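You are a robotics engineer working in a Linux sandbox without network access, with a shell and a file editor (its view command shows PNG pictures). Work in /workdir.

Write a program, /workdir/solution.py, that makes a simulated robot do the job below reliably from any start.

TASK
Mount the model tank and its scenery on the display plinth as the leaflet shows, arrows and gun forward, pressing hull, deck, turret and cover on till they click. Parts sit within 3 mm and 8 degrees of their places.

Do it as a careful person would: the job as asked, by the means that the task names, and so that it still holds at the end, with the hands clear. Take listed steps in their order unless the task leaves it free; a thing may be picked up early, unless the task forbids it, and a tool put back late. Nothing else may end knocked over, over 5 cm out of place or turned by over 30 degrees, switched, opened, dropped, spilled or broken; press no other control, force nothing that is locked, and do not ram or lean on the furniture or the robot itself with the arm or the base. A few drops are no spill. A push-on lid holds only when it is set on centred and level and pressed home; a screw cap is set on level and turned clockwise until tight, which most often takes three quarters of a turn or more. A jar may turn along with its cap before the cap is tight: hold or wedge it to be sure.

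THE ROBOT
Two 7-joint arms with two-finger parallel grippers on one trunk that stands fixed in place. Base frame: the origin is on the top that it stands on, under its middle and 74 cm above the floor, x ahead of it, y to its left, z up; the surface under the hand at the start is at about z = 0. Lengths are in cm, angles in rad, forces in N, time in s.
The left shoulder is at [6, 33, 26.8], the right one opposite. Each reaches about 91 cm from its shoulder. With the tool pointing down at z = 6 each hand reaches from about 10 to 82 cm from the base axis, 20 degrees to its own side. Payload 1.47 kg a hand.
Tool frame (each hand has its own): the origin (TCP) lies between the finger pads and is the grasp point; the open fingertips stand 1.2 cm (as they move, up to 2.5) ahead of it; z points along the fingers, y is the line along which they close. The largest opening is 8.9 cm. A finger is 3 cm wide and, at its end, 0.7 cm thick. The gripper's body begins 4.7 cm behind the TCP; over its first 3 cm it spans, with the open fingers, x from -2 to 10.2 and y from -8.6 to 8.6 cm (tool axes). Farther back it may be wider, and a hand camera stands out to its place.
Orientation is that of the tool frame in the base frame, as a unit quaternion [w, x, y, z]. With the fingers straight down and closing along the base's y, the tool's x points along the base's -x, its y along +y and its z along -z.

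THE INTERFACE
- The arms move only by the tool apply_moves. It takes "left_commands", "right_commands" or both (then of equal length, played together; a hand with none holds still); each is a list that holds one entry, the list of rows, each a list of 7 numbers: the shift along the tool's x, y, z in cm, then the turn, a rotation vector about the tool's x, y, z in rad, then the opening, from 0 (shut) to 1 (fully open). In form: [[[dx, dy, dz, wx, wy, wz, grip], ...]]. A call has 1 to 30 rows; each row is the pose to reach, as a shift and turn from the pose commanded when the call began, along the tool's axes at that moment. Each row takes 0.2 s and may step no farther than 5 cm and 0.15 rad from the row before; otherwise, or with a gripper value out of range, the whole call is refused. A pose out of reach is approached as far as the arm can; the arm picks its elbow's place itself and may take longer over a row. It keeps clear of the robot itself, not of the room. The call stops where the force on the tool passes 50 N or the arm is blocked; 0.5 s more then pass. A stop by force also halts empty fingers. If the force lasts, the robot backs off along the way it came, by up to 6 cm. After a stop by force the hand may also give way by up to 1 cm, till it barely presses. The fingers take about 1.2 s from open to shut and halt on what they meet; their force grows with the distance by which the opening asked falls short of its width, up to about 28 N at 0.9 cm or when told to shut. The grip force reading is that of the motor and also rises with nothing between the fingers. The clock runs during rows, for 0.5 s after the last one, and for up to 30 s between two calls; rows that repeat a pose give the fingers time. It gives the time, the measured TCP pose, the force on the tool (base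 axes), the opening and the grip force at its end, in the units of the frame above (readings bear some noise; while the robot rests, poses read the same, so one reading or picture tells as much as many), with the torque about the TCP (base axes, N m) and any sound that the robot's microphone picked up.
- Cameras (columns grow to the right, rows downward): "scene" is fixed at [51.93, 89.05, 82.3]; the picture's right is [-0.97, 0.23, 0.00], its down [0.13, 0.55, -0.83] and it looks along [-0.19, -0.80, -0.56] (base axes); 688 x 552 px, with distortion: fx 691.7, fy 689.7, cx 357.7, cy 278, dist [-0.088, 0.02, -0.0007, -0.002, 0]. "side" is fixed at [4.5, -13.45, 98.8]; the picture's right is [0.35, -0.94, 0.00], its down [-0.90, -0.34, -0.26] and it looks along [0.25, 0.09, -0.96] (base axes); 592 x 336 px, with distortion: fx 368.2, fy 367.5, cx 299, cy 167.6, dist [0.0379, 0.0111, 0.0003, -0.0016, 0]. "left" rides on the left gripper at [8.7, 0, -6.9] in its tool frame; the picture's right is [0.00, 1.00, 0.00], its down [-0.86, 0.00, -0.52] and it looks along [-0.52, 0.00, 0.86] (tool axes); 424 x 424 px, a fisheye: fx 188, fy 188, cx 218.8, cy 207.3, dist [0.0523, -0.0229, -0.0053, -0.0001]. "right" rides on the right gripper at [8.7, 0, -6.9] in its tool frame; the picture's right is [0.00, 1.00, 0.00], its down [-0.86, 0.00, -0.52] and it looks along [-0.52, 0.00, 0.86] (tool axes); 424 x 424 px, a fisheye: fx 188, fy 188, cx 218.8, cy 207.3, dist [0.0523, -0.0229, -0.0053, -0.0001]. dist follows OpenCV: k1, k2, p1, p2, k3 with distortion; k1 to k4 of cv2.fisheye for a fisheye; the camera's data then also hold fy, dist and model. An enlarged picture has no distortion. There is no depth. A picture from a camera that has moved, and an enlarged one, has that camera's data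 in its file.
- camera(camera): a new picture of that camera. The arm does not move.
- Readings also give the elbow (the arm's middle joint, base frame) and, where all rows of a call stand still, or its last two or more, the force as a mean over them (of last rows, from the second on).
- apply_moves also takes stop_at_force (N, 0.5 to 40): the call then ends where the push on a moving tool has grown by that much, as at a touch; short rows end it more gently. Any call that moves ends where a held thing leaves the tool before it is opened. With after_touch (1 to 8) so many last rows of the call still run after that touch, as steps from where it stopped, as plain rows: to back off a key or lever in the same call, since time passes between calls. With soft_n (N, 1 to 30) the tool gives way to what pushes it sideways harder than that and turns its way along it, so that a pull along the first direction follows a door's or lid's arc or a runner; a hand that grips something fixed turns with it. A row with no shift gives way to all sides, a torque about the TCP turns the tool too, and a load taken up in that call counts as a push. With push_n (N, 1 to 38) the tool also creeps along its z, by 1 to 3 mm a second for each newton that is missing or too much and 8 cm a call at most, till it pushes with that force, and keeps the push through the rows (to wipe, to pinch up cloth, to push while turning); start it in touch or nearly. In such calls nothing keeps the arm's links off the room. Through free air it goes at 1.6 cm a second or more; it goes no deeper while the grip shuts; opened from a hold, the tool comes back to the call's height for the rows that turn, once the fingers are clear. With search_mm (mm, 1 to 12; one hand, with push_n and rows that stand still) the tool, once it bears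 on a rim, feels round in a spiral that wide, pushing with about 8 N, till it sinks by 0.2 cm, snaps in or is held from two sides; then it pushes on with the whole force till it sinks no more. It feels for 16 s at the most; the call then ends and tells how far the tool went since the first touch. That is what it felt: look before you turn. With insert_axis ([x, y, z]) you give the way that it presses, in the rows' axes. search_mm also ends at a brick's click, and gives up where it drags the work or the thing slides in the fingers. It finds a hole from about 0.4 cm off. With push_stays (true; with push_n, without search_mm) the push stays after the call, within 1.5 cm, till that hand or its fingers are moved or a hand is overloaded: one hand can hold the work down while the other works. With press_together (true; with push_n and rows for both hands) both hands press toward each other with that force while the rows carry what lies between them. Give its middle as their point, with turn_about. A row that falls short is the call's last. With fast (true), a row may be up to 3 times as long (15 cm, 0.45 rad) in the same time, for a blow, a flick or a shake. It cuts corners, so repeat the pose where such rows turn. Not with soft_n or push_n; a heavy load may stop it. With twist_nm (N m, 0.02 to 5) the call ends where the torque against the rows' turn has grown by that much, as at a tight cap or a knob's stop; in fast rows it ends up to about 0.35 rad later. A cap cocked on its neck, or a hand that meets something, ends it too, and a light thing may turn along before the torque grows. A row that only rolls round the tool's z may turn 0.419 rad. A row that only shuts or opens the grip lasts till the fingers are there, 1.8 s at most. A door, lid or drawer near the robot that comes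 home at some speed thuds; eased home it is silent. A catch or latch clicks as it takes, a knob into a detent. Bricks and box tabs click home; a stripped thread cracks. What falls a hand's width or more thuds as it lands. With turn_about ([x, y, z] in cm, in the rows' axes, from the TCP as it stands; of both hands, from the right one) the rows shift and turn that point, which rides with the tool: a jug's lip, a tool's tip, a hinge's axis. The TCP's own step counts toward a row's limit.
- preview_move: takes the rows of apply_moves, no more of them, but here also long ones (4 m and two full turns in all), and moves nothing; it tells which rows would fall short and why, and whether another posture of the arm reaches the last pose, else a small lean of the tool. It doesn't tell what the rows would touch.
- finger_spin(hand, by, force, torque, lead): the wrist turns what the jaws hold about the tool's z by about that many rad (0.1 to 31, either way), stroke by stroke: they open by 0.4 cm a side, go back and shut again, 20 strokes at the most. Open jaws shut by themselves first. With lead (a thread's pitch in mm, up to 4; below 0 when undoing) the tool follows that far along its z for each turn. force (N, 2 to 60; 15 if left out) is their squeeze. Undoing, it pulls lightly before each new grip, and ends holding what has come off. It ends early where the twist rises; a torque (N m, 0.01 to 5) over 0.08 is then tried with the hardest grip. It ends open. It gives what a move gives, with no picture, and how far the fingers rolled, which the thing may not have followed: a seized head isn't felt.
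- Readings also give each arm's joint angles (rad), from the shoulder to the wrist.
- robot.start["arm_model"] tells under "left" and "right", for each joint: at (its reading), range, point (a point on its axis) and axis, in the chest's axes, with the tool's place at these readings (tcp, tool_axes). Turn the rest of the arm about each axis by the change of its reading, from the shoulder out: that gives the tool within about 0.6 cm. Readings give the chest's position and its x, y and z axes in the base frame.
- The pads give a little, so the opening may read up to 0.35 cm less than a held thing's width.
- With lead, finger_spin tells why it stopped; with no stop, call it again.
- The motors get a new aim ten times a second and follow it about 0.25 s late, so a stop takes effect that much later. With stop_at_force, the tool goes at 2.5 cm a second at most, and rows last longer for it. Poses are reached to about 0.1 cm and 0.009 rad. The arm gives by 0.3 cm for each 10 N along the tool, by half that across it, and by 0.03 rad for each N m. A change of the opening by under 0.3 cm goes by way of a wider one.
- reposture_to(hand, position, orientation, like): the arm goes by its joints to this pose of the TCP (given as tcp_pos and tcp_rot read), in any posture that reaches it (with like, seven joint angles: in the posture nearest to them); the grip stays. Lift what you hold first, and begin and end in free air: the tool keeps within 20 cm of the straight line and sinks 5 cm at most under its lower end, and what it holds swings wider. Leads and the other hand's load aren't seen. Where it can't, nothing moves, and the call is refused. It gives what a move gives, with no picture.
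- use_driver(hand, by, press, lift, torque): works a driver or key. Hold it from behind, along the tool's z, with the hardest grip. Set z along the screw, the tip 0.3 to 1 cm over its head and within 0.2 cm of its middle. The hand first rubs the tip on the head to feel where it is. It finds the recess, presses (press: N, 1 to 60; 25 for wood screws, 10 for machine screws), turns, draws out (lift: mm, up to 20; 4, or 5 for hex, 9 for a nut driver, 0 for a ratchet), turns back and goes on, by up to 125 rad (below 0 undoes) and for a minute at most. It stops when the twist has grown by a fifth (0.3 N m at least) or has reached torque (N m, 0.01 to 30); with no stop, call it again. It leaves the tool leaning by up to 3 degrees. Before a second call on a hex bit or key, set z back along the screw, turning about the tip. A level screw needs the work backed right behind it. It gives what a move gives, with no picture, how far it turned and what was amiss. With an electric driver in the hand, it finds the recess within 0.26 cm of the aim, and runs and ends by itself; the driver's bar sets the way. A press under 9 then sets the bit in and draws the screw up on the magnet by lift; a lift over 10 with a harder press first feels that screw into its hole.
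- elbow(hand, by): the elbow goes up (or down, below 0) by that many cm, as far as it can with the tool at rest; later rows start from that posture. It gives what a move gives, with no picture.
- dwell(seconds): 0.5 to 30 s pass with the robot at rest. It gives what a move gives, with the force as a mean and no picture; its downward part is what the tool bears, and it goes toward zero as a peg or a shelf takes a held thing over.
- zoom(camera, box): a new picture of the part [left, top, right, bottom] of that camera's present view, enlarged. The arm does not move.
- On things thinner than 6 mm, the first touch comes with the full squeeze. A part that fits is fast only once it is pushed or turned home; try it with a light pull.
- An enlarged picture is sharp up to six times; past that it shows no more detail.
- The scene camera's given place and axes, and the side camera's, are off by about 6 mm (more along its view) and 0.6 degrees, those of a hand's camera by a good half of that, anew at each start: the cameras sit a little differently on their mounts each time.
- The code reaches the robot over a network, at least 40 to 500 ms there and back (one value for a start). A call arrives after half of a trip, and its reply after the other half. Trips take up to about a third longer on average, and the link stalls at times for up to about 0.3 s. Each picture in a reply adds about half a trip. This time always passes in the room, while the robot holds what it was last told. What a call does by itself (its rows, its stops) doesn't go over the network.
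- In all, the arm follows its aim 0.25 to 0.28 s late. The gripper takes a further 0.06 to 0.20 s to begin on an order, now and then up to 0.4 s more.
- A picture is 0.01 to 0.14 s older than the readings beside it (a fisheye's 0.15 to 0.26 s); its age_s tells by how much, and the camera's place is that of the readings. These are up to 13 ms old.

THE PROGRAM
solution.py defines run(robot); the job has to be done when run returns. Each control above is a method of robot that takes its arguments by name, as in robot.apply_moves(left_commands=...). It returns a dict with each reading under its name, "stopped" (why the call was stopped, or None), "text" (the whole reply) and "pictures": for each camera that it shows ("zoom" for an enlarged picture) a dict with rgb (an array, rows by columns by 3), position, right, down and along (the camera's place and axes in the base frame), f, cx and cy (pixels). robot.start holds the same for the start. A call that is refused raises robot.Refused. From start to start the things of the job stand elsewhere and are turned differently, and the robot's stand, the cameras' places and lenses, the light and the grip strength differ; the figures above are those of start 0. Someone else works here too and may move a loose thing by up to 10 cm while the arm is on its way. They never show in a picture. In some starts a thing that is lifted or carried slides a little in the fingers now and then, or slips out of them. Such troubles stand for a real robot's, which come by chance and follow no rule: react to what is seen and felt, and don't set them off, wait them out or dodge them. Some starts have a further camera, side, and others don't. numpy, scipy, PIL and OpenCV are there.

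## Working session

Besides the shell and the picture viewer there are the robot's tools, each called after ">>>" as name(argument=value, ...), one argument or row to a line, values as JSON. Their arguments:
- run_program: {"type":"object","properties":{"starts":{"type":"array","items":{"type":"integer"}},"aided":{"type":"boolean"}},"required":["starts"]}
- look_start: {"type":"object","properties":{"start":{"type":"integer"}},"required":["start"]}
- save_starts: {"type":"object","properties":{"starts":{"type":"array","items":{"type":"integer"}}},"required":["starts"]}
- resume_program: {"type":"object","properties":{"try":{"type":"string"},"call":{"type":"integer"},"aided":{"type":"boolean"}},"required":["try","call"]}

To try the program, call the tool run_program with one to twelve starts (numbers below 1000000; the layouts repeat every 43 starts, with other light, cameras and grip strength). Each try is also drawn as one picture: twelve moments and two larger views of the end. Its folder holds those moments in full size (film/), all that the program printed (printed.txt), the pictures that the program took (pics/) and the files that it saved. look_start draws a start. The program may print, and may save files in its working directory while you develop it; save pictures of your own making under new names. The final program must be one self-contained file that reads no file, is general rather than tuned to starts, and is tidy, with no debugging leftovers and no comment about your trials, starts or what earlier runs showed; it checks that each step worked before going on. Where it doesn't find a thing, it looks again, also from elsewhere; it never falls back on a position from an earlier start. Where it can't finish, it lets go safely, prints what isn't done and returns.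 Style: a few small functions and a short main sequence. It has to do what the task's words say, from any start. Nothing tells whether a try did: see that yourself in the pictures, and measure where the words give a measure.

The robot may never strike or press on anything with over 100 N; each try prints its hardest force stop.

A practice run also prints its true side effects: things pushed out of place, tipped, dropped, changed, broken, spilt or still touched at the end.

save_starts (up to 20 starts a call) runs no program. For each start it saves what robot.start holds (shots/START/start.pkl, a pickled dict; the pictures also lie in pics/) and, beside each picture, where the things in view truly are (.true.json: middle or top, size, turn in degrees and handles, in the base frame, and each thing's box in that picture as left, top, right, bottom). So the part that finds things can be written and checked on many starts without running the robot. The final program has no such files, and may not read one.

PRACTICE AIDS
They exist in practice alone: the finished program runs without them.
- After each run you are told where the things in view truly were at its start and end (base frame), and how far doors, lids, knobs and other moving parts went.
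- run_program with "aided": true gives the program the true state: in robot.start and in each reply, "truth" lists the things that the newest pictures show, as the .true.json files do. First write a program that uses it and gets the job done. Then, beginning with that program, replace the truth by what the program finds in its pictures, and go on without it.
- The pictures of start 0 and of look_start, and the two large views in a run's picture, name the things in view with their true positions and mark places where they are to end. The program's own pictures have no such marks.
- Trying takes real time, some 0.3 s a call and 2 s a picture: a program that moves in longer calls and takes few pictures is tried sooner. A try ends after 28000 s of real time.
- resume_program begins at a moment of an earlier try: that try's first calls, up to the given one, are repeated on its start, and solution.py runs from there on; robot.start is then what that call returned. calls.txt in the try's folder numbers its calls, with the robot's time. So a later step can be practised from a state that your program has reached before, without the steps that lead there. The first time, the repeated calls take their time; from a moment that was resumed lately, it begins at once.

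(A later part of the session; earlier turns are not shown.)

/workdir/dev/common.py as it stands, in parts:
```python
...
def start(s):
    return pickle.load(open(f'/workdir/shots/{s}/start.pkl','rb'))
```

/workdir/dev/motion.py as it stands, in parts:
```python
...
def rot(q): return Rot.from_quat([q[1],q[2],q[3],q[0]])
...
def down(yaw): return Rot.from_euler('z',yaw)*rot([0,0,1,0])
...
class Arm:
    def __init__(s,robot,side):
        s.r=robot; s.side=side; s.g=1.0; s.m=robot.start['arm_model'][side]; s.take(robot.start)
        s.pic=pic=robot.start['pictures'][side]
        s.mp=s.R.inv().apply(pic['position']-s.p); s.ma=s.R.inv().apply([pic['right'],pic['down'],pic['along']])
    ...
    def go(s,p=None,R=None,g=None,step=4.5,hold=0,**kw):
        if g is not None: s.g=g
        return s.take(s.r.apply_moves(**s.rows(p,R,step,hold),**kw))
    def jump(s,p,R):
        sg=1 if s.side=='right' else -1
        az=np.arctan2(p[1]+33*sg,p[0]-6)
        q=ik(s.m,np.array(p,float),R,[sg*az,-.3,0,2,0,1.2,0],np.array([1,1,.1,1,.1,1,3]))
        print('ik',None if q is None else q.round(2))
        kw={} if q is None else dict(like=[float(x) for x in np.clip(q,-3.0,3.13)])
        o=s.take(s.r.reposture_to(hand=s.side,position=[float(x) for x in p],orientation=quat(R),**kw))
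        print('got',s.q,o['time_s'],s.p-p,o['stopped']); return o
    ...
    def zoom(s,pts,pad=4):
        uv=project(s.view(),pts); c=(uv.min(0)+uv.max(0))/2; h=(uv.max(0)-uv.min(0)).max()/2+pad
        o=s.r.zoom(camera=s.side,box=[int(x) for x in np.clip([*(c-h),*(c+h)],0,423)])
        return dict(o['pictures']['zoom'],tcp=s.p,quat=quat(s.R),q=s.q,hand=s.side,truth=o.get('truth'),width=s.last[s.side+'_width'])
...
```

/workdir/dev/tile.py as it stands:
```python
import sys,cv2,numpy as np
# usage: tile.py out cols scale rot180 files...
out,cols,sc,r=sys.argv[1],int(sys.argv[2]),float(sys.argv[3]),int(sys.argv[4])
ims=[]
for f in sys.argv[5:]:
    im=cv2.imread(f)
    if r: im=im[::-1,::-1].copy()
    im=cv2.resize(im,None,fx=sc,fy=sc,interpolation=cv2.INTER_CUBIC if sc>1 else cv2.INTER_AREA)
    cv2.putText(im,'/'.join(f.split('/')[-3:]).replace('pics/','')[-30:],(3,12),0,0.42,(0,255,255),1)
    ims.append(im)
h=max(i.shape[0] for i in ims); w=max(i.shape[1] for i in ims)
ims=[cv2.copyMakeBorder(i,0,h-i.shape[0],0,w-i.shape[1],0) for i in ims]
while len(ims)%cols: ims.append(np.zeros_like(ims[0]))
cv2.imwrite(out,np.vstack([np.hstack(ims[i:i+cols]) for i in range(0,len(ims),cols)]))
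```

View /workdir/dev/t.png

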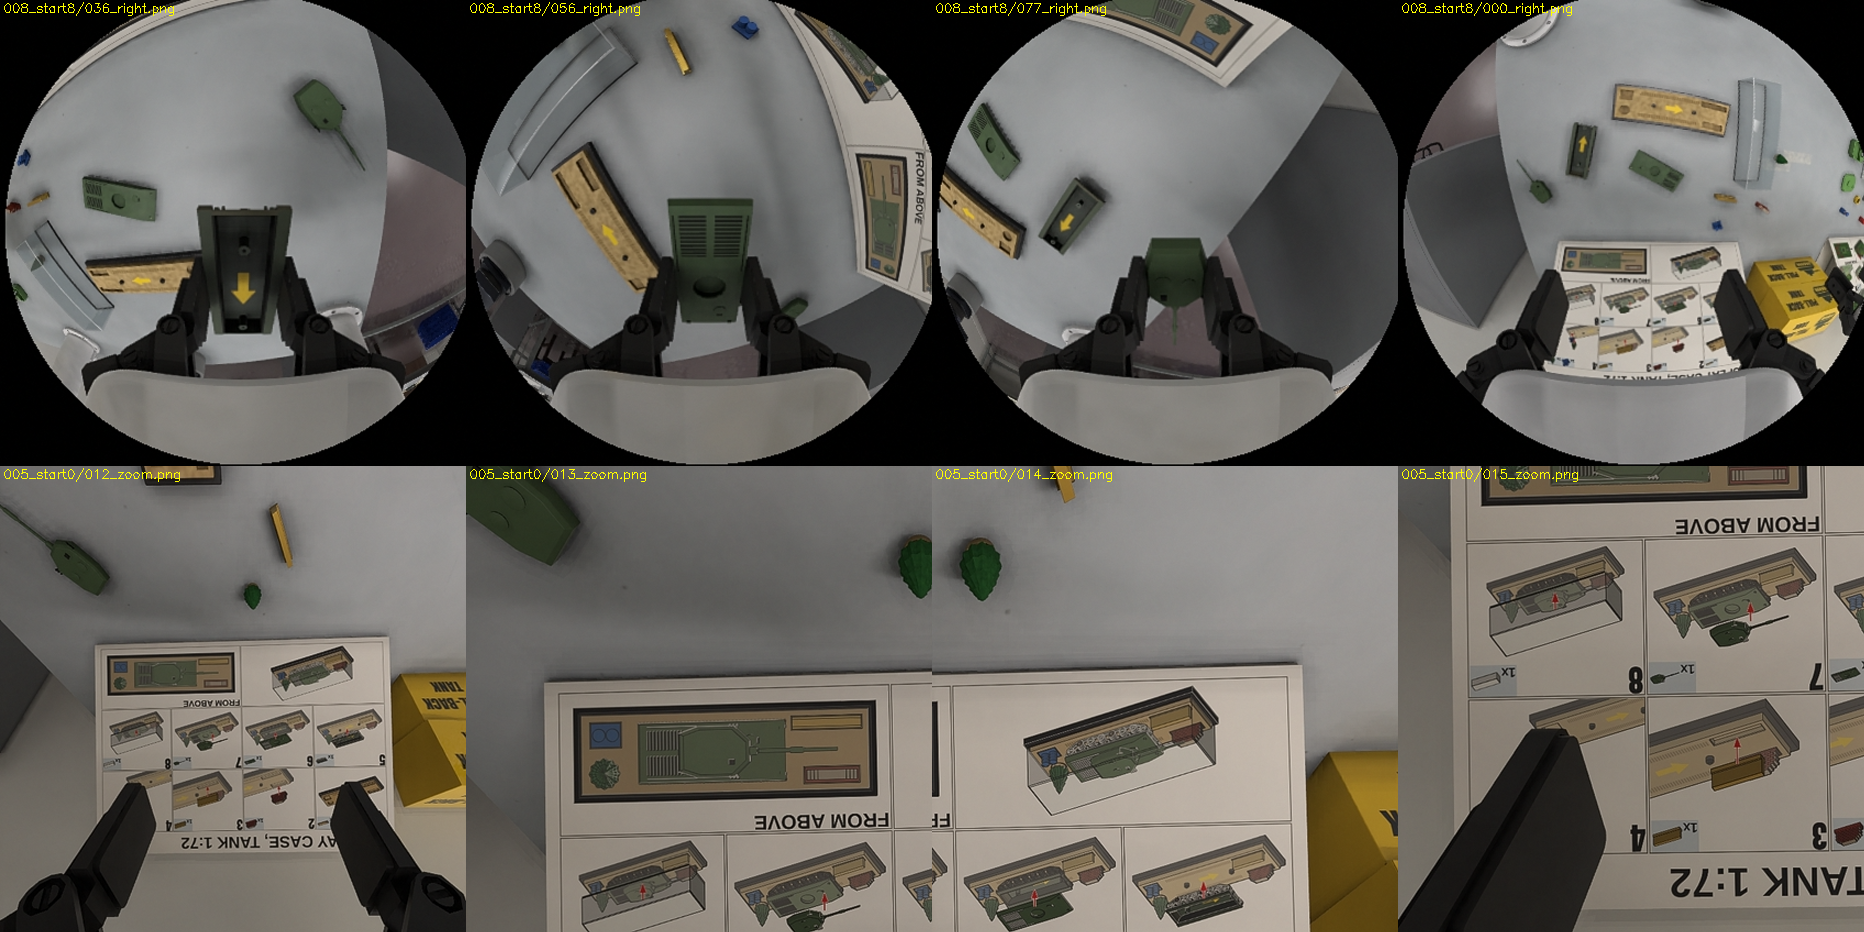

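```bash
cd /workdir; cat dev/motion.py > solution.py; cat >> solution.py <<'E'
def tip(w): return -3.004+np.sqrt(30.25-(w/2-.9)**2)
def run(robot):
    L=Arm(robot,'left'); R=Arm(robot,'right')
    T={t['name']:t for t in robot.start['truth']}
    def upd(o):
        for t in o.get('truth') or []: T[t['name']]=t
    L.jump([20,60,35],down(1+np.pi))
    pics=[]
    def rep(tag,o,z0): print('  ',tag,'dz %.2f'%(R.p[2]-z0),o['right_force'],o['right_torque'],o['right_width'],o['stopped'],[ (k,o[k]) for k in o if not(k.startswith('left') or k.startswith('right_') or k.startswith('right joints') or k.startswith('chest') or k in('text','stopped','time_s','pictures','truth'))])
    for n,dx,zt,w,tx,ty,tz,ta,click in [('miniature brick wall',0,.7,.7,-7.2,1.7,1.4,0,0),('name plate',0,.7,.5,-6.9,-1.8,1.4,0,0),('miniature oil drums',0,.7,.85,8,-1.3,1.4,0,0),('miniature fir tree',0,.6,1.9,8.1,1.3,1.4,np.pi/2,0),
        ('tracked lower hull',0.08,.6,4.1,.85,0,1.8,0,1),('model deck',0,.33,4.05,.85,0,3.27,0,1),('model turret',3.0,.45,3.4,.63,0,3.9,0,1),('clear display cover',0,3,5.8,0,0,1,0,1)]:
        th=T[n]; yaw=np.radians(th['yaw']); c=np.array([*th['centre'][:2],0])+dx*np.array([np.cos(yaw),np.sin(yaw),0])
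        P=T['display plinth']; py=np.radians(P['yaw']); 
        t=np.array([*P['centre'][:2],0])+Rot.from_euler('z',py).apply([tx,ty,tz]); py+=ta
        if np.cos(yaw)>0: 
            yaw+=np.pi
            if click: py+=np.pi
        R.jump(c+[0,0,18],down(yaw)); R.go(g=min(1,(w+1.6)/8.9))
        g=c+[0,0,zt+tip(w)]
        R.go(g,down(yaw),step=2,hold=1); R.go(g,down(yaw))
        o=R.go(g=0); print(n,o['right_width'],o['right_finger_force'],o['right_force'],R.p-g)
        R.go(c+[0,0,18],step=2)
        h=max(th['size'][0]/2,2.5)
        def shot(tag,hh=h):
            z=R.zoom(R.p+R.R.apply([[-hh,0,2],[hh,0,1],[0,2.5,1],[0,-2.5,1]]),8); upd(z); pics.append(dict(z,name=n,tag=tag)); print('  ',tag,T[n]['centre'],T[n]['yaw'],T[n]['tilt'],T[n]['foot_top_z'],R.p)
        shot('held')
        R.jump([t[0],t[1],18],down(py))
        g=t+[0,0,zt+tip(w)]
        R.go(g+[0,0,6 if 'cover' in n else 2.5],down(py),step=2,hold=1); shot('high')
        R.go(g+[0,0,1.1],down(py),step=1); R.go(g+[0,0,1.0],down(py)); shot('hover')
        o=R.go(g-[0,0,.4],down(py),step=.07,stop_at_force=3); rep('touch',o,g[2])
        if not click and R.p[2]-g[2]>.2:
            o=R.go(push_n=6,search_mm=3,hold=3); rep('search',o,g[2]); print(o['text'])
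        if click:
            for f in (6,10,15,20,28):
                o=R.go(push_n=f,hold=5); rep('push%d'%f,o,g[2])
                if 'lick' in o['text']: print(o['text'][:300]); break
            else:
                o=R.go(push_n=25,search_mm=3,hold=3); rep('search',o,g[2]); print(o['text'])
        shot('in')
        R.go(g=min(1,(w+.8)/8.9)); R.go(R.p+[0,0,4]); shot('after',h+2); R.go([t[0],t[1],18])
    pickle.dump(pics,open('asm.pkl','wb'))
E
```

```text
(no output)
```

>>> run_program(
  starts=[8],
  aided=true,
)

```text
start 8: the program ran to its end; ended at 335 s after 179 calls; force stops 0; side effects: none; picture: runs/009_start8/film.png
truly, at the start (base frame, cm): display plinth middle [27.2, -6.6, 1.2], turned -97.0 degrees; miniature brick wall middle [45.6, 15.1, 1.2], turned -115.0 degrees; name plate middle [43.7, 5.4, 1.0], turned 83.0 degrees; miniature fir tree middle [34.2, 16.3, 2.1], turned -7.0 degrees; miniature oil drums middle [50.4, 4.9, 0.9], turned 111.0 degrees; tracked lower hull middle [34.4, -22.9, 0.9], turned -15.0 degrees; model deck middle [38.7, -9.1, 0.5], turned 61.0 degrees; model turret middle [39.6, -34.0, 0.7], turned 30.0 degrees; clear display cover middle [30.0, 9.1, 2.9], turned 4.0 degrees; toy tank carton middle [67.0, 29.1, 15.0], turned -92.0 degrees; toy tank carton middle [67.0, 29.5, 5.0], turned -89.0 degrees; display case leaflet middle [64.2, -9.9, 13.3], turned -91.0 degrees; commander figure middle [45.0, 46.0, 1.7], turned -90.0 degrees; turret roof middle [36.5, 45.1, 0.8], turned -84.0 degrees; toy turret middle [27.0, 45.1, 1.0], turned -95.0 degrees
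truly, at the end (base frame, cm): display plinth middle [26.8, -5.8, 1.2], turned -97.0 degrees; miniature brick wall middle [29.4, 1.2, 2.5], turned -97.0 degrees; name plate middle [45.3, 5.3, 0.4], turned 99.0 degrees; miniature fir tree middle [27.1, -14.0, 3.4], turned 173.0 degrees; miniature oil drums middle [24.6, -13.5, 2.2], turned -97.0 degrees; tracked lower hull middle [26.7, -6.6, 2.7], turned -97.0 degrees; model deck middle [26.7, -6.5, 3.8], turned -96.0 degrees; model turret middle [27.1, -3.5, 4.6], turned -97.0 degrees; clear display cover middle [26.8, -5.8, 3.9], turned -97.0 degrees; toy tank chassis middle [28.5, 62.5, 3.0], turned -90.0 degrees; display case leaflet middle [64.2, -9.9, 13.3], turned -91.0 degrees; toy turret middle [27.0, 45.1, 1.0], turned -95.0 degrees; turret roof middle [36.5, 45.1, 0.8], turned -84.0 degrees; commander figure middle [45.0, 46.0, 1.7], turned -90.0 degrees
0 0 [3.9, 5.3] [26.64 -6.76 10.78]
ik [ 1.03  0.1   0.02  2.07 -0.    0.98  0.98]
got [ 0.948  0.098  0.106  2.066 -0.009  0.977  0.99 ] 289.7 [0.04 0.   0.  ] None
clear display cover 5.84 27.5 [-0.7, -0.1, -0.4] [0.04       0.09       0.07052462]
   held [29.9, 9.0, 15.7] 4.0 0 [12.8, 18.6] [29.94  9.03 18.  ]
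ik [ 0.92 -0.38 -0.    2.56 -0.    0.96  2.61]
got [ 0.867 -0.382  0.047  2.562  0.019  0.958  2.592] 300.6 [-0.02 -0.02  0.02] None
   high [26.7, -5.9, 9.8] -98.0 0 [6.8, 12.8] [26.71 -5.9  12.07]
   hover [26.8, -5.8, 4.8] -97.0 0 [1.9, 7.8] [26.82 -5.88  7.11]
   touch dz 0.82 [-0.7, -0.4, -0.4] [0.01, 0.01, 0.03] 5.84 stopped in row 5 (right hand): the force on the tool changed by as much as was asked; the commanded pose now lies on the row's line, as far along as the tool got [('stopped in row 5 (right hand)', "the force on the tool changed by as much as was asked; the commanded pose now lies on the row's line, as far along as the tool got")]
   push6 dz 0.07 [-0.5, -1.4, 6.6] [0.0, 0.1, -0.01] 5.84 None [('heard', 'snap')]
   push10 dz 0.07 [-1.7, -0.9, 7.8] [-0.04, 0.09, -0.01] 5.84 None []
   push15 dz 0.07 [-3.9, -4.3, 15.2] [-0.07, 0.15, -0.03] 5.84 None []
   push20 dz 0.06 [-2.4, -5.1, 18.1] [0.01, 0.11, 0.0] 5.84 None []
   push28 dz 0.03 [-3.8, -4.3, 26.4] [-0.07, 0.14, -0.04] 5.84 None []
   search dz -0.03 [0.7, -0.6, 6.6] [-0.08, 0.05, 0.26] 5.84 None [('the right tool went since the first touch', [-0.25, -0.2, -0.06])]
time_s: 331.8
left_tcp_pos: [20.02, 60.03, 35.01]
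left_tcp_rot: [0.0, 0.878, 0.479, 0.001]
left_force: [0.3, 0.3, -0.1]
left_mean force: [-0.02, -0.05, 0.04]
left_torque: [-0.01, 0.03, -0.02]
left_width: 8.89
left_finger_force: 0.0
left_joint angles: [-1.054, -0.588, -0.028, 2.222, -0.014, 1.506, -0.077]
left_elbow: [0.06, 22.22, 53.98]
right_tcp_pos: [26.81, -5.79, 6.09]
right_tcp_rot: [0.0, -0.663, 0.748, 0.0]
right_force: [0.7, -0.6, 6.6]
right_mean force: [-0.15, -0.38, 7.4]
right_torque: [-0.08, 0.05, 0.26]
right_width: 5.84
right_finger_force: 26.5
right_joint angles: [0.808, -0.087, 0.113, 2.7, 0.019, 0.527, 2.595]
right_elbow: [7.43, -30.62, 56.31]
right joints allow a turn about the tool's z of: [0.524, -5.585]
the right tool went since the first touch: [-0.25, -0.2, -0.06]
chest position: [0.01, 0.01, 26.81]
chest axes: [[1.0, 0.0, 0.0001], [0.0, 1.0, 0.0], [-0.0001, 0.0, 1.0]]
   in [26.8, -5.7, 3.9] -97.0 0 [1.0, 6.8] [26.81 -5.79  6.09]
   after [26.8, -5.8, 3.9] -97.0 0 [1.0, 6.8] [26.76 -5.86  9.82]
```

```bash
cd /workdir; grep -v -E '^(ik|got|left|right|chest|time_s)' runs/009_start8/printed.txt | cut -c1-190;  python3 dev/tile.py dev/t.png 10 0.46 0 runs/009_start8/pics/*zoom.png
```

```text
miniature brick wall 0.71 28.0 [-0.8, -0.4, -0.1] [-0.01       0.02      -0.0684309]
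   held [45.6, 15.1, 16.1] -115.0 0 [15.0, 17.3] [45.63 15.1  18.03]
   high [29.7, 0.3, 5.2] -97.0 0 [4.0, 6.3] [29.7   0.35  7.08]
   hover [29.8, 0.2, 3.5] -97.0 0 [2.4, 4.7] [29.76  0.26  5.47]
   touch dz 0.24 [0.6, -0.3, -0.8] [-0.03, -0.01, 0.03] 0.71 stopped in row 12 (right hand): the force on the tool changed by as much as was asked; the commanded pose now lies on the row's l
   search dz -0.19 [-2.0, -0.5, 4.6] [0.06, 0.04, 0.03] 0.71 None [('the right tool went since the first touch', [-0.05, 0.31, 0.0])]
the right tool went since the first touch: [-0.05, 0.31, 0.0]
   in [29.7, 0.7, 2.5] -97.0 0 [1.3, 3.6] [29.73  0.71  4.38]
   after [29.7, 0.6, 2.5] -97.0 0 [1.3, 3.6] [29.69  0.66  8.29]
name plate 0.53 25.9 [0.1, 0.5, -0.1] [-0.01        0.05        0.00254415]
   held [45.3, 5.3, 0.4] 99.0 96 [-0.1, 0.9] [43.71  5.36 13.03]
   high [45.3, 5.3, 0.4] 99.0 96 [-0.1, 0.9] [26.14  0.73  7.12]
   hover [45.3, 5.3, 0.4] 99.0 96 [-0.1, 0.9] [26.36  0.72  5.56]
   touch dz -0.35 [-1.8, -0.8, 5.5] [0.1, 0.0, -0.03] 0.0 stopped in row 21 (right hand): the force on the tool changed by as much as was asked; the commanded pose now lies on the row's line
   in [45.3, 5.3, 0.4] 99.0 96 [-0.1, 0.9] [26.26  0.77  4.21]
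   after [45.3, 5.3, 0.4] 99.0 96 [-0.1, 0.9] [26.26  0.8   8.27]
miniature oil drums 0.83 27.5 [-0.4, 0.1, 0.6] [ 0.09        0.08       -0.00545025]
   held [50.4, 4.9, 15.7] 111.0 1 [14.8, 16.6] [50.4   4.94 17.99]
   high [24.9, -14.1, 4.8] -97.0 0 [3.9, 5.7] [ 24.9  -14.17   7.1 ]
   hover [25.0, -14.0, 3.2] -97.0 0 [2.3, 4.1] [ 24.98 -14.06   5.45]
   touch dz 0.33 [0.7, -0.1, 0.2] [-0.05, -0.04, 0.0] 0.83 stopped in row 11 (right hand): the force on the tool changed by as much as was asked; the commanded pose now lies on the row's lin
   search dz -0.14 [1.8, -1.8, 7.8] [-0.04, -0.04, -0.03] 0.83 None [('the right tool went since the first touch', [-0.19, -0.13, -0.43])]
the right tool went since the first touch: [-0.19, -0.13, -0.43]
   in [24.7, -14.2, 2.2] -96.0 0 [1.3, 3.1] [ 24.7  -14.18   4.44]
   after [24.7, -14.2, 2.2] -96.0 0 [1.3, 3.1] [ 24.53 -14.12   8.27]
miniature fir tree 2.02 28.1 [-0.5, 0.7, 0.9] [-0.1        -0.12       -0.14577272]
   held [34.5, 16.3, 17.2] -7.0 0 [15.1, 19.3] [34.39 16.28 17.97]
   high [27.2, -14.5, 6.3] 173.0 1 [4.2, 8.4] [ 27.29 -14.47   7.03]
   hover [27.2, -14.6, 4.8] 173.0 1 [2.7, 6.9] [ 27.26 -14.59   5.53]
   touch dz -0.17 [0.1, 0.0, -0.6] [0.01, 0.03, 0.03] 2.02 stopped in row 19 (right hand): the force on the tool changed by as much as was asked; the commanded pose now lies on the row's lin
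   in [27.2, -14.7, 3.6] 172.0 1 [1.5, 5.7] [ 27.33 -14.71   4.33]
   after [27.2, -14.7, 3.4] 172.0 0 [1.3, 5.5] [ 27.33 -14.73   8.19]
tracked lower hull 4.12 27.4 [-0.7, -1.2, 0.5] [ 0.03272593 -0.02929448 -0.01442914]
   held [34.3, -22.9, 15.5] -15.0 1 [14.6, 16.5] [ 34.37 -22.92  17.96]
   high [26.9, -7.2, 4.9] -98.0 1 [3.9, 5.9] [26.86 -7.34  7.33]
   hover [26.9, -7.2, 3.3] -98.0 0 [2.4, 4.2] [26.92 -7.34  5.76]
   touch dz 0.48 [0.3, -1.0, 1.0] [0.03, -0.05, 0.01] 4.06 stopped in row 9 (right hand): the force on the tool changed by as much as was asked; the commanded pose now lies on the row's line
   push6 dz 0.36 [-0.9, -1.2, 6.7] [0.16, -0.04, -0.01] 4.06 None [('heard', 'snap')]
   push10 dz 0.36 [0.6, -2.8, 10.1] [0.13, -0.01, 0.06] 4.06 None []
   push15 dz 0.36 [-1.6, -5.4, 15.5] [0.09, 0.04, 0.04] 4.06 None []
   push20 dz 0.33 [-2.3, -5.5, 19.2] [-0.03, 0.08, 0.02] 4.06 None []
   push28 dz 0.32 [-5.1, -7.3, 28.3] [-0.09, 0.11, -0.02] 4.06 None []
   search dz 0.31 [0.1, -0.4, 7.8] [0.01, 0.04, 0.01] 4.06 None [('the right tool went since the first touch', [-0.23, 0.21, -0.02])]
the right tool went since the first touch: [-0.23, 0.21, -0.02]
   in [26.8, -6.9, 2.7] -97.0 0 [1.8, 3.6] [26.73 -6.98  5.08]
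   after [26.8, -6.9, 2.7] -97.0 0 [1.8, 3.6] [26.84 -7.1   8.89]
model deck 3.94 28.2 [0.5, -0.1, 0.7] [0.07       0.01       0.09028613]
   held [38.7, -9.2, 15.6] 61.0 0 [15.1, 16.1] [38.67 -9.15 17.89]
   high [26.8, -6.9, 6.2] -97.0 0 [5.6, 6.7] [26.78 -6.88  8.47]
   hover [26.6, -7.0, 4.6] -97.0 1 [4.1, 5.1] [26.67 -7.03  6.91]
   touch dz 0.10 [0.4, 0.3, 1.2] [0.09, 0.09, 0.01] 3.94 stopped in row 17 (right hand): the force on the tool changed by as much as was asked; the commanded pose now lies on the row's line,
   push6 dz 0.09 [-1.1, -2.2, 6.6] [0.06, 0.16, 0.02] 3.94 None []
   push10 dz 0.09 [0.9, -3.3, 9.4] [0.01, 0.15, 0.03] 3.94 None []
   push15 dz 0.09 [-1.2, -5.4, 14.6] [-0.04, 0.2, 0.02] 3.94 None []
   push20 dz 0.09 [-1.5, -3.2, 21.8] [-0.1, 0.16, 0.0] 3.94 None []
   push28 dz 0.08 [-3.7, -5.3, 28.1] [-0.1, 0.2, 0.0] 3.94 None []
   search dz 0.08 [1.5, -2.1, 5.9] [0.0, 0.0, -0.05] 3.94 None [('the right tool went since the first touch', [-0.3, -0.01, -0.01]), ('heard', 'pop')]
the right tool went since the first touch: [-0.3, -0.01, -0.01]
heard: pop
   in [26.6, -6.8, 3.8] -97.0 0 [3.2, 4.3] [26.57 -6.82  6.06]
   after [26.6, -6.8, 3.8] -97.0 0 [3.3, 4.3] [26.44 -6.75  9.89]
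model turret 3.45 27.8 [0.6, 0.2, 0.2] [ 0.11192379 -0.04        0.03249286]
   held [39.4, -33.9, 15.8] 29.0 0 [15.1, 16.5] [ 42.04 -32.42  17.97]
   high [27.1, -3.6, 7.1] -97.0 1 [6.3, 7.8] [26.68 -6.67  9.27]
   hover [27.1, -3.6, 5.6] -97.0 0 [4.9, 6.3] [26.73 -6.64  7.78]
   touch dz 0.39 [-0.5, 0.5, 0.6] [-0.01, 0.05, -0.02] 3.45 stopped in row 12 (right hand): the force on the tool changed by as much as was asked; the commanded pose now lies on the row's li
   push6 dz 0.39 [-0.2, -0.5, 5.0] [0.07, 0.02, -0.01] 3.45 None []
   push10 dz 0.38 [0.0, -2.2, 8.4] [0.05, 0.04, 0.01] 3.45 None []
   push15 dz 0.37 [-3.1, -3.0, 16.0] [0.08, 0.14, 0.04] 3.45 None []
   push20 dz 0.37 [-1.7, -3.8, 19.4] [0.07, 0.1, 0.01] 3.45 None []
   push28 dz 0.34 [-4.5, -5.0, 27.9] [0.07, 0.19, 0.0] 3.45 None []
   search dz 0.01 [-0.8, -0.9, 0.7] [0.03, 0.05, 0.04] 3.45 stopped in row 4 (right hand): it sank and bears again, or is held from two sides; the commanded pose is now the measured one [('t
the right tool went since the first touch: [-0.21, -0.43, -0.34]
heard: snap
stopped in row 4 (right hand): it sank and bears again, or is held from two sides; the commanded pose is now the measured one
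   in [27.1, -3.6, 4.6] -97.0 0 [3.9, 5.3] [26.71 -6.67  6.8 ]
   after [27.1, -3.6, 4.6] -97.0 0 [3.9, 5.3] [26.64 -6.76 10.78]
clear display cover 5.84 27.5 [-0.7, -0.1, -0.4] [0.04       0.09       0.07052462]
   held [29.9, 9.0, 15.7] 4.0 0 [12.8, 18.6] [29.94  9.03 18.  ]
   high [26.7, -5.9, 9.8] -98.0 0 [6.8, 12.8] [26.71 -5.9  12.07]
   hover [26.8, -5.8, 4.8] -97.0 0 [1.9, 7.8] [26.82 -5.88  7.11]
   touch dz 0.82 [-0.7, -0.4, -0.4] [0.01, 0.01, 0.03] 5.84 stopped in row 5 (right hand): the force on the tool changed by as much as was asked; the commanded pose now lies on the row's lin
   push6 dz 0.07 [-0.5, -1.4, 6.6] [0.0, 0.1, -0.01] 5.84 None [('heard', 'snap')]
   push10 dz 0.07 [-1.7, -0.9, 7.8] [-0.04, 0.09, -0.01] 5.84 None []
   push15 dz 0.07 [-3.9, -4.3, 15.2] [-0.07, 0.15, -0.03] 5.84 None []
   push20 dz 0.06 [-2.4, -5.1, 18.1] [0.01, 0.11, 0.0] 5.84 None []
   push28 dz 0.03 [-3.8, -4.3, 26.4] [-0.07, 0.14, -0.04] 5.84 None []
   search dz -0.03 [0.7, -0.6, 6.6] [-0.08, 0.05, 0.26] 5.84 None [('the right tool went since the first touch', [-0.25, -0.2, -0.06])]
the right tool went since the first touch: [-0.25, -0.2, -0.06]
   in [26.8, -5.7, 3.9] -97.0 0 [1.0, 6.8] [26.81 -5.79  6.09]
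   after [26.8, -5.8, 3.9] -97.0 0 [1.0, 6.8] [26.76 -5.86  9.82]
```

View /workdir/dev/t.png

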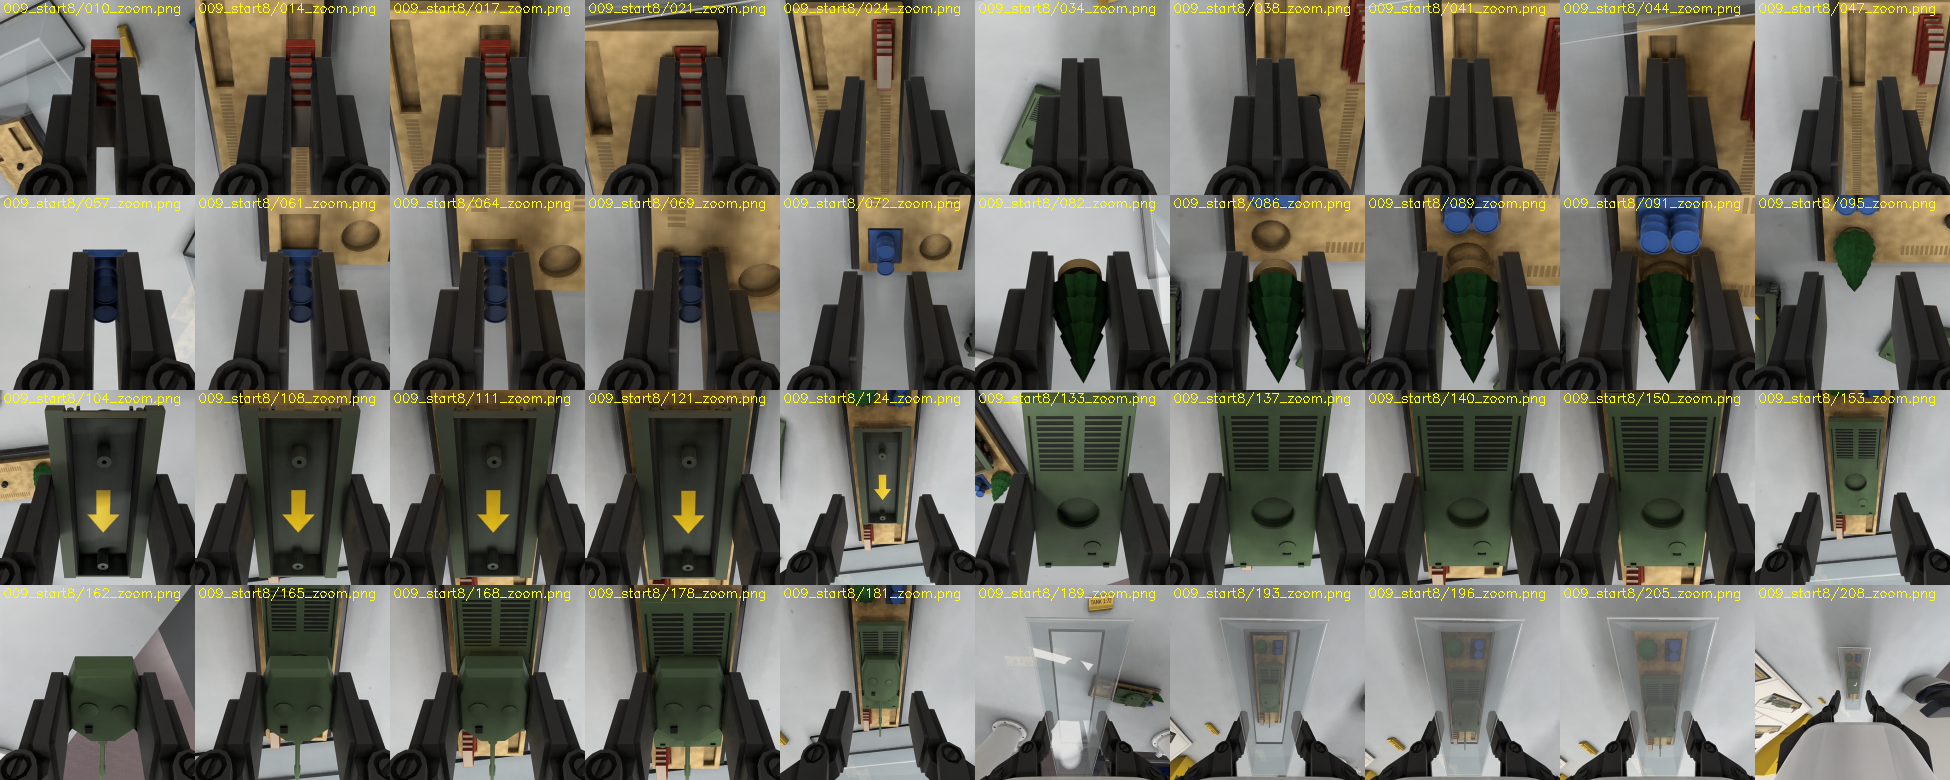

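```bash
cd /workdir; sed -n '20,32p;86,135p' runs/009_start8/calls.txt | cut -c1-200; ls runs/009_start8
```

```text
20 44.5 s zoom
21 45.7 s apply_moves
22 47.2 s reposture_to
23 48.4 s apply_moves
24 50.8 s apply_moves
25 51.5 s apply_moves
26 52.9 s apply_moves
27 54.8 s apply_moves
28 54.9 s zoom
29 56.4 s reposture_to
30 58.6 s apply_moves
31 58.6 s zoom
32 59.6 s apply_moves
86 151.6 s zoom
87 154.6 s reposture_to
88 156.6 s apply_moves
89 156.7 s zoom
90 157.8 s apply_moves
91 158.6 s apply_moves
92 158.7 s zoom
93 161.0 s apply_moves
94 162.8 s apply_moves
95 164.6 s apply_moves
96 166.4 s apply_moves
97 168.2 s apply_moves
98 169.9 s apply_moves
99 186.7 s apply_moves
100 186.8 s zoom
101 189.2 s apply_moves
102 189.9 s apply_moves
103 190.0 s zoom
104 191.2 s apply_moves
105 195.3 s reposture_to
106 196.5 s apply_moves
107 198.9 s apply_moves
108 199.8 s apply_moves
109 201.7 s apply_moves
110 203.9 s apply_moves
111 203.9 s zoom
112 208.1 s reposture_to
113 209.9 s apply_moves
114 209.9 s zoom
115 211.0 s apply_moves
116 211.8 s apply_moves
117 211.9 s zoom
118 215.8 s apply_moves
119 217.7 s apply_moves
120 219.4 s apply_moves
121 221.3 s apply_moves
122 223.2 s apply_moves
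123 225.0 s apply_moves
124 241.8 s apply_moves
125 241.9 s zoom
126 244.2 s apply_moves
127 245.0 s apply_moves
128 245.1 s zoom
129 246.1 s apply_moves
130 250.3 s reposture_to
131 251.6 s apply_moves
132 254.0 s apply_moves
133 254.8 s apply_moves
134 256.1 s apply_moves
135 258.3 s apply_moves
asm.pkl
calls.txt
film
film.png
pics
printed.txt
solution.py
```

```bash
cd /workdir; python3 - <<'E'
import pickle
s=pickle.load(open('shots/8/start.pkl','rb'))
import numpy as np
m=s['arm_model']
open('dev/am.py','w').write('ARM_MODEL='+repr({k:{a:np.array(b).tolist() for a,b in v.items()} for k,v in m.items() if k in('left','right')})+'\n')
print(m.keys())
for k in ('left','right'):
    for a,b in m[k].items(): print(k,a,b)
E
cat dev/motion.py > solution.py; cat >> solution.py <<'E'
def run(robot):
    print([k for k in robot.start])
    def mv(d,g=0,n=1,hold=0,**kw):
        d=np.array(d,float)
        o=robot.apply_moves(right_commands=[[[*map(float,d*min(1,i/n)),0,0,0,g] for i in range(1,n+1+hold)]],**kw)
        return o
    def cam(): return np.array(robot.camera(camera='right')['pictures']['right']['position'])
    R=rot(robot.start['right_tcp_rot']); p0=np.array(robot.start['right_tcp_pos']); c0=cam(); tot=np.zeros(3)
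    def rep(o,c=True): print(tot.round(2),'tcp',R.inv().apply(o['right_tcp_pos']-p0).round(2),'cam',R.inv().apply(cam()-c0).round(3) if c else '',o['right_force'],o.get('right_mean force'),o['right_torque'],o.get('heard'),(o['stopped'] or '')[:40])
    for d in [(0,0,0)]*2+[(.03,0,0)]*4+[(-.03,0,0)]*4+[(0,.03,0)]*4+[(0,-.03,0)]*4:
        tot+=d; rep(mv(d,hold=1))
    for d in [(0,0,.1)]*7+[(0,0,.05)]*12+[(0,0,-.07)]*12:
        tot+=d; rep(mv(d,hold=2),False)
E
```

```text
dict_keys(['left', 'right'])
left at [0.68312, -0.24487, -0.24644, 2.18096, -0.06353, 1.19922, -2.67472]
left range [[-3.05433, 3.05433], [-2.02458, 2.05949], [-3.05433, 3.05433], [-0.05236, 3.15905], [-3.05433, 3.05433], [-1.65806, 3.10669], [-3.05433, 3.05433]]
left point [[6.0, 33.0, 0.0], [6.0, 33.0, 0.0], [0.49, 37.48, 28.43], [5.13, 35.36, 29.66], [36.36, 20.17, 24.43], [36.36, 20.17, 24.43], [43.14, 16.75, 14.73]]
left axis [[0.0, 0.0, -1.0], [0.6312, 0.7756, 0.0], [0.1881, -0.1531, -0.9702], [0.4286, 0.9016, -0.0592], [-0.832, 0.4193, 0.3632], [0.4501, 0.893, 0.0], [0.0, 0.0, 1.0]]
left slides [False, False, False, False, False, False, False]
left tcp [43.14, 16.75, -0.25]
left tool_axes [[-1.0, 0.0001, 0.0], [0.0001, 1.0, 0.0], [0.0, 0.0, -1.0]]
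right at [0.84352, -0.36408, -0.21415, 2.14257, -0.07732, 1.35612, -2.48203]
right range [[-3.05433, 3.05433], [-2.02458, 2.05949], [-3.05433, 3.05433], [-0.05236, 3.15905], [-3.05433, 3.05433], [-1.65806, 3.10669], [-3.05433, 3.05433]]
right point [[6.0, -33.0, 0.0], [6.0, -33.0, 0.0], [-0.94, -40.8, 27.38], [3.08, -37.96, 29.21], [31.2, -16.92, 29.46], [31.2, -16.92, 29.46], [37.2, -12.26, 19.76]]
right axis [[0.0, 0.0, 1.0], [-0.747, 0.6648, 0.0], [-0.2368, -0.2661, 0.9344], [-0.5979, 0.798, 0.0757], [0.7721, 0.5987, -0.213], [-0.6128, 0.7903, 0.0002], [0.0, 0.0002, -1.0]]
right slides [False, False, False, False, False, False, False]
right tcp [37.2, -12.25, 4.79]
right tool_axes [[-1.0, 0.0, 0.0], [0.0, 1.0, 0.0002], [0.0, 0.0002, -1.0]]
```

>>> resume_program(
  try="009_start8",
  call=116,
  aided=true,
)

```text
start 8: the program ran to its end; ended at 268 s after 68 calls; force stops 0; side effects: dc deck is still touched; picture: runs/010_start8/film.png
truly, at the start (base frame, cm): display plinth middle [27.2, -6.6, 1.2], turned -97.0 degrees; miniature brick wall middle [45.6, 15.1, 1.2], turned -115.0 degrees; name plate middle [43.7, 5.4, 1.0], turned 83.0 degrees; miniature fir tree middle [34.2, 16.3, 2.1], turned -7.0 degrees; miniature oil drums middle [50.4, 4.9, 0.9], turned 111.0 degrees; tracked lower hull middle [34.4, -22.9, 0.9], turned -15.0 degrees; model deck middle [38.7, -9.1, 0.5], turned 61.0 degrees; model turret middle [39.6, -34.0, 0.7], turned 30.0 degrees; clear display cover middle [30.0, 9.1, 2.9], turned 4.0 degrees; toy tank carton middle [67.0, 29.1, 15.0], turned -92.0 degrees; toy tank carton middle [67.0, 29.5, 5.0], turned -89.0 degrees; display case leaflet middle [64.2, -9.9, 13.3], turned -91.0 degrees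; commander figure middle [45.0, 46.0, 1.7], turned -90.0 degrees; turret roof middle [36.5, 45.1, 0.8], turned -84.0 degrees; toy turret middle [27.0, 45.1, 1.0], turned -95.0 degrees
truly, at the end (base frame, cm): display plinth middle [26.8, -6.3, 1.2], turned -97.0 degrees; miniature brick wall middle [29.3, 0.7, 2.5], turned -97.0 degrees; name plate middle [45.3, 5.3, 0.4], turned 99.0 degrees; miniature fir tree middle [27.1, -14.5, 3.4], turned 173.0 degrees; miniature oil drums middle [24.6, -14.1, 2.2], turned -97.0 degrees; tracked lower hull middle [26.6, -7.2, 3.2], turned -97.0 degrees; model deck middle [26.7, -7.1, 4.2], turned -97.0 degrees; model turret middle [39.6, -34.0, 0.7], turned 30.0 degrees; clear display cover middle [30.0, 9.0, 2.9], turned 4.0 degrees; toy tank chassis middle [28.5, 62.5, 3.0], turned -90.0 degrees; display case leaflet middle [64.2, -9.9, 13.3], turned -91.0 degrees; toy turret middle [27.0, 45.1, 1.0], turned -95.0 degrees; turret roof middle [36.5, 45.1, 0.8], turned -84.0 degrees; commander figure middle [45.0, 46.0, 1.7], turned -90.0 degrees
5, 0.0, 0.0] None 
[0.  0.  0.8] tcp [ 0.05 -0.03  0.65] cam  [1.9, 0.5, 1.2] [0.64, 0.35, 1.78] [-0.05, -0.03, -0.02] None 
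[0.   0.   0.85] tcp [ 0.   -0.05  0.71] cam  [0.8, 1.7, 0.8] [0.09, 0.85, 1.9] [0.01, 0.03, 0.0] None 
[0.  0.  0.9] tcp [ 0.   -0.06  0.75] cam  [-0.7, 0.5, 2.8] [0.29, 0.66, 2.1] [0.01, 0.0, 0.01] None 
[0.   0.   0.95] tcp [ 0.   -0.06  0.75] cam  [0.7, -0.2, 2.4] [-0.23, -0.23, 2.25] [0.01, 0.01, -0.02] None 
[0. 0. 1.] tcp [ 0.05 -0.05  0.76] cam  [1.0, 1.4, 1.8] [0.67, 1.2, 2.49] [0.02, -0.03, 0.0] None 
[0.   0.   1.05] tcp [ 0.03 -0.    0.83] cam  [-0.9, -0.4, 4.5] [-0.94, 0.21, 3.71] [0.09, -0.12, -0.01] snap 
[0.  0.  1.1] tcp [ 0.03 -0.    0.83] cam  [-0.4, 0.2, 3.7] [-1.11, 0.28, 3.68] [0.08, -0.12, 0.0] None 
[0.   0.   1.15] tcp [ 0.03 -0.    0.83] cam  [-0.6, -1.7, 6.2] [-1.71, -1.16, 6.14] [0.06, -0.1, -0.01] None 
[0.  0.  1.2] tcp [ 0.02 -0.02  0.84] cam  [-0.8, -1.6, 8.4] [-1.16, -2.08, 8.22] [0.1, -0.04, 0.03] pop 
[0.   0.   1.25] tcp [ 0.01 -0.02  0.84] cam  [-1.6, -2.7, 8.4] [-1.94, -1.89, 7.99] [0.09, -0.01, 0.02] None 
[0.  0.  1.3] tcp [ 0.01 -0.03  0.84] cam  [-1.1, -0.9, 9.4] [-1.7, -1.94, 7.82] [0.06, -0.05, 0.01] None 
[0.   0.   1.23] tcp [-0.   -0.03  0.84] cam  [-1.7, -2.4, 8.9] [-1.46, -2.09, 8.13] [0.08, -0.05, 0.05] None 
[0.   0.   1.16] tcp [-0.   -0.03  0.84] cam  [-1.3, -0.8, 6.3] [-0.96, -1.51, 6.29] [0.08, -0.06, 0.07] None 
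[0.   0.   1.09] tcp [-0.   -0.02  0.83] cam  [-0.4, -0.7, 3.6] [-0.42, -0.16, 3.44] [0.1, -0.04, 0.02] None 
[0.   0.   1.02] tcp [ 0.02 -0.01  0.82] cam  [-0.7, -0.8, 1.1] [0.04, 0.01, 1.13] [0.03, -0.02, -0.01] None 
[0.   0.   0.95] tcp [ 0.01 -0.02  0.82] cam  [-0.7, 0.1, 0.3] [-0.03, 0.02, 0.07] [-0.02, -0.01, 0.03] None 
[0.   0.   0.88] tcp [ 0.12 -0.01  0.71] cam  [1.0, 1.2, 1.6] [-0.1, 0.66, 0.14] [0.04, 0.0, -0.03] None 
[0.   0.   0.81] tcp [ 0.11 -0.02  0.62] cam  [-1.0, -0.3, -0.4] [0.37, 0.26, -0.3] [0.02, 0.03, 0.02] None 
[0.   0.   0.74] tcp [ 0.1  -0.02  0.62] cam  [0.3, 1.0, 0.4] [0.14, 0.3, -0.46] [0.01, 0.0, 0.01] None 
[0.   0.   0.67] tcp [ 0.1  -0.02  0.62] cam  [0.4, 0.3, 0.3] [0.23, 0.19, -0.61] [0.01, 0.04, -0.03] None 
[0.  0.  0.6] tcp [ 0.1  -0.02  0.55] cam  [-0.6, -0.7, -0.5] [0.07, 0.15, -0.48] [0.02, 0.01, -0.01] None 
[0.   0.   0.53] tcp [ 0.1  -0.02  0.45] cam  [-0.5, 0.0, -0.8] [-0.17, -0.15, -0.41] [-0.01, -0.02, 0.0] None 
[0.   0.   0.46] tcp [ 0.11 -0.02  0.36] cam  [0.1, -0.9, -0.2] [-0.25, 0.25, -0.52] [0.02, 0.03, 0.0] None
```

```bash
cd /workdir; head -28 runs/010_start8/printed.txt | cut -c1-400
```

```text
['stopped', 'text', 'time_s', 'left_tcp_pos', 'left_tcp_rot', 'left_force', 'left_torque', 'left_width', 'left_finger_force', 'left_joint angles', 'left_elbow', 'right_tcp_pos', 'right_tcp_rot', 'right_force', 'right_torque', 'right_width', 'right_finger_force', 'right_joint angles', 'right_elbow', "right joints allow a turn about the tool's z of", 'chest position', 'chest axes', 'truth', 'picture
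[0. 0. 0.] tcp [-0.03 -0.02 -0.01] cam [-0.031 -0.006 -0.01 ] [-0.9, 0.1, -0.2] [0.12, -0.06, 0.17] [0.0, 0.0, 0.01] None 
[0. 0. 0.] tcp [-0.02 -0.02 -0.01] cam [-0.031 -0.006 -0.01 ] [0.5, 0.0, 0.7] [0.22, 0.17, -0.45] [0.01, -0.01, 0.0] None 
[0.03 0.   0.  ] tcp [ 0.09  0.03 -0.1 ] cam [ 0.085  0.031 -0.09 ] [0.0, -0.3, 0.5] None [0.02, -0.01, 0.02] None 
[0.06 0.   0.  ] tcp [ 0.08  0.02 -0.1 ] cam [ 0.085  0.031 -0.09 ] [-0.1, 0.1, -0.5] None [0.01, 0.04, 0.01] None 
[0.09 0.   0.  ] tcp [ 0.18  0.03 -0.09] cam [ 0.156  0.042 -0.099] [-0.4, 0.1, -0.4] None [-0.03, -0.02, 0.0] None 
[0.12 0.   0.  ] tcp [ 0.17  0.03 -0.09] cam [ 0.156  0.042 -0.099] [-0.2, 0.1, -0.9] None [-0.02, -0.01, -0.01] None 
[0.09 0.   0.  ] tcp [ 0.09 -0.07 -0.07] cam [ 0.113 -0.064 -0.07 ] [-0.4, 0.4, 0.4] None [0.01, 0.02, 0.01] None 
[0.06 0.   0.  ] tcp [ 0.09 -0.07 -0.07] cam [ 0.113 -0.064 -0.07 ] [-0.4, 0.1, -0.2] None [0.01, 0.0, -0.01] None 
[0.03 0.   0.  ] tcp [ 0.07  0.05 -0.07] cam [ 0.084  0.03  -0.07 ] [0.5, 0.3, -0.1] None [-0.02, -0.01, 0.02] None 
[0. 0. 0.] tcp [ 0.07  0.05 -0.06] cam [ 0.084  0.03  -0.07 ] [0.6, -0.2, -1.2] None [-0.01, -0.02, 0.02] None 
[0.   0.03 0.  ] tcp [ 0.06  0.02 -0.17] cam [ 0.093  0.02  -0.17 ] [-0.3, -0.7, 0.3] None [-0.01, -0.02, -0.06] None 
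[0.   0.06 0.  ] tcp [ 0.09  0.04 -0.06] cam [ 0.076  0.041 -0.029] [-0.1, -0.3, -1.1] None [0.0, -0.03, -0.01] None 
[0.   0.09 0.  ] tcp [ 0.1   0.09 -0.08] cam [ 0.091  0.08  -0.059] [-0.5, 0.6, -0.3] None [-0.02, -0.01, 0.0] None 
[0.   0.12 0.  ] tcp [ 0.08  0.17 -0.07] cam [ 0.071  0.163 -0.088] [0.0, -0.5, -0.3] None [-0.01, -0.01, 0.01] None 
[0.   0.09 0.  ] tcp [ 0.08  0.17 -0.07] cam [ 0.071  0.163 -0.088] [0.2, -0.5, -0.7] None [0.02, -0.01, -0.01] None 
[0.   0.06 0.  ] tcp [ 0.08  0.07 -0.05] cam [ 0.088  0.06  -0.069] [-0.1, 0.5, -0.5] None [-0.03, 0.0, -0.01] None 
[0.   0.03 0.  ] tcp [ 0.08  0.07 -0.05] cam [ 0.089  0.07  -0.069] [1.1, 0.8, -0.6] None [0.0, -0.06, 0.0] None 
[0. 0. 0.] tcp [ 0.12 -0.04 -0.06] cam [ 0.144 -0.058 -0.06 ] [0.0, 1.0, -0.1] None [-0.03, -0.03, -0.03] None 
[0.  0.  0.1] tcp [ 0.06 -0.06 -0.01] cam  [0.0, -0.7, -0.4] [0.02, 0.03, -0.04] [-0.02, 0.0, 0.0] None 
[0.  0.  0.2] tcp [0.04 0.03 0.11] cam  [0.0, 0.3, -0.4] [-0.3, -0.19, -0.57] [-0.02, -0.01, -0.02] None 
[0.  0.  0.3] tcp [0.16 0.08 0.21] cam  [0.3, -0.1, -1.4] [0.21, 0.02, -0.03] [0.01, 0.01, -0.02] None 
[0.  0.  0.4] tcp [0.15 0.07 0.3 ] cam  [0.4, -0.8, -0.6] [-0.18, 0.03, -0.26] [0.0, 0.01, 0.02] None 
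[0.  0.  0.5] tcp [0.17 0.06 0.44] cam  [-1.0, 0.6, 1.2] [-0.28, 0.08, -0.21] [-0.01, -0.02, 0.0] None 
[0.  0.  0.6] tcp [0.16 0.06 0.52] cam  [0.5, 0.1, 0.2] [0.16, -0.06, 0.46] [0.07, 0.02, 0.03] None 
[0.  0.  0.7] tcp [0.11 0.03 0.55] cam  [-0.2, 0.0, 4.1] [-0.41, -0.37, 2.27] [0.06, 0.03, 0.0] None 
[0.   0.   0.75] tcp [0.07 0.01 0.57] cam  [-0.1, -0.9, 2.1] [0.21, -0.37, 2.31] [0.15, 0.0, 0.0] None 
[0.  0.  0.8] tcp [ 0.05 -0.03  0.65] cam  [1.9, 0.5, 1.2] [0.64, 0.35, 1.78] [-0.05, -0.03, -0.02] None 
```

```bash
cd /workdir; cat dev/motion.py > solution.py; cat >> solution.py <<'E'
def run(robot):
    def mv(d,g=0,n=1,hold=0,**kw):
        d=np.array(d,float)
        o=robot.apply_moves(right_commands=[[[*map(float,d*min(1,i/n)),0,0,0,g] for i in range(1,n+1+hold)]],**kw)
        return o
    def cam(): return np.array(robot.camera(camera='right')['pictures']['right']['position'])
    def tr(): print([(t['name'][-5:],t['centre'],t['tilt']) for t in robot.camera(camera='right')['truth'] if t['name'][-4:] in('inth','hull','deck')])
    R=rot(robot.start['right_tcp_rot']); p0=np.array(robot.start['right_tcp_pos']); tot=np.zeros(3)
    def rep(o): print(tot.round(2),'tcp',R.inv().apply(o['right_tcp_pos']-p0).round(2),o.get('right_mean force'),o['right_torque'],o.get('heard'),(o['stopped'] or '')[:40])
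    for d in [(0,0,.3)]*2+[(0,0,.08)]*14:
        tot+=d; o=mv(d,hold=2); rep(o)
        if o.get('heard')=='pop': break
    print('open'); rep(mv((0,0,0),.55)); rep(mv((0,0,-2),.55)); rep(mv((-1.5,0,0),0,hold=6)); tr()
    o=mv((0,0,2.5),0,25,stop_at_force=3); rep(o)
    for f in (5,10,20): rep(mv((0,0,0),0,hold=5,push_n=f))
    rep(mv((0,0,-1),0,hold=2)); tr()
    o=mv((0,0,0),.6); p=R.inv().apply(o['right_tcp_pos']-p0); rep(mv(np.array([0,0,-1])-p,.6)); rep(mv((0,0,1.75),.6,hold=2)); rep(mv((0,0,0),0,hold=8))
    for i in range(5): rep(mv((0,0,-.1),0,hold=3))
    tr()
    for i in range(10): rep(mv((0,0,.08),0,hold=3))
    for i in range(10): rep(mv((0,0,-.1),0,hold=3))
    tr()
E
```

```text
(no output)
```

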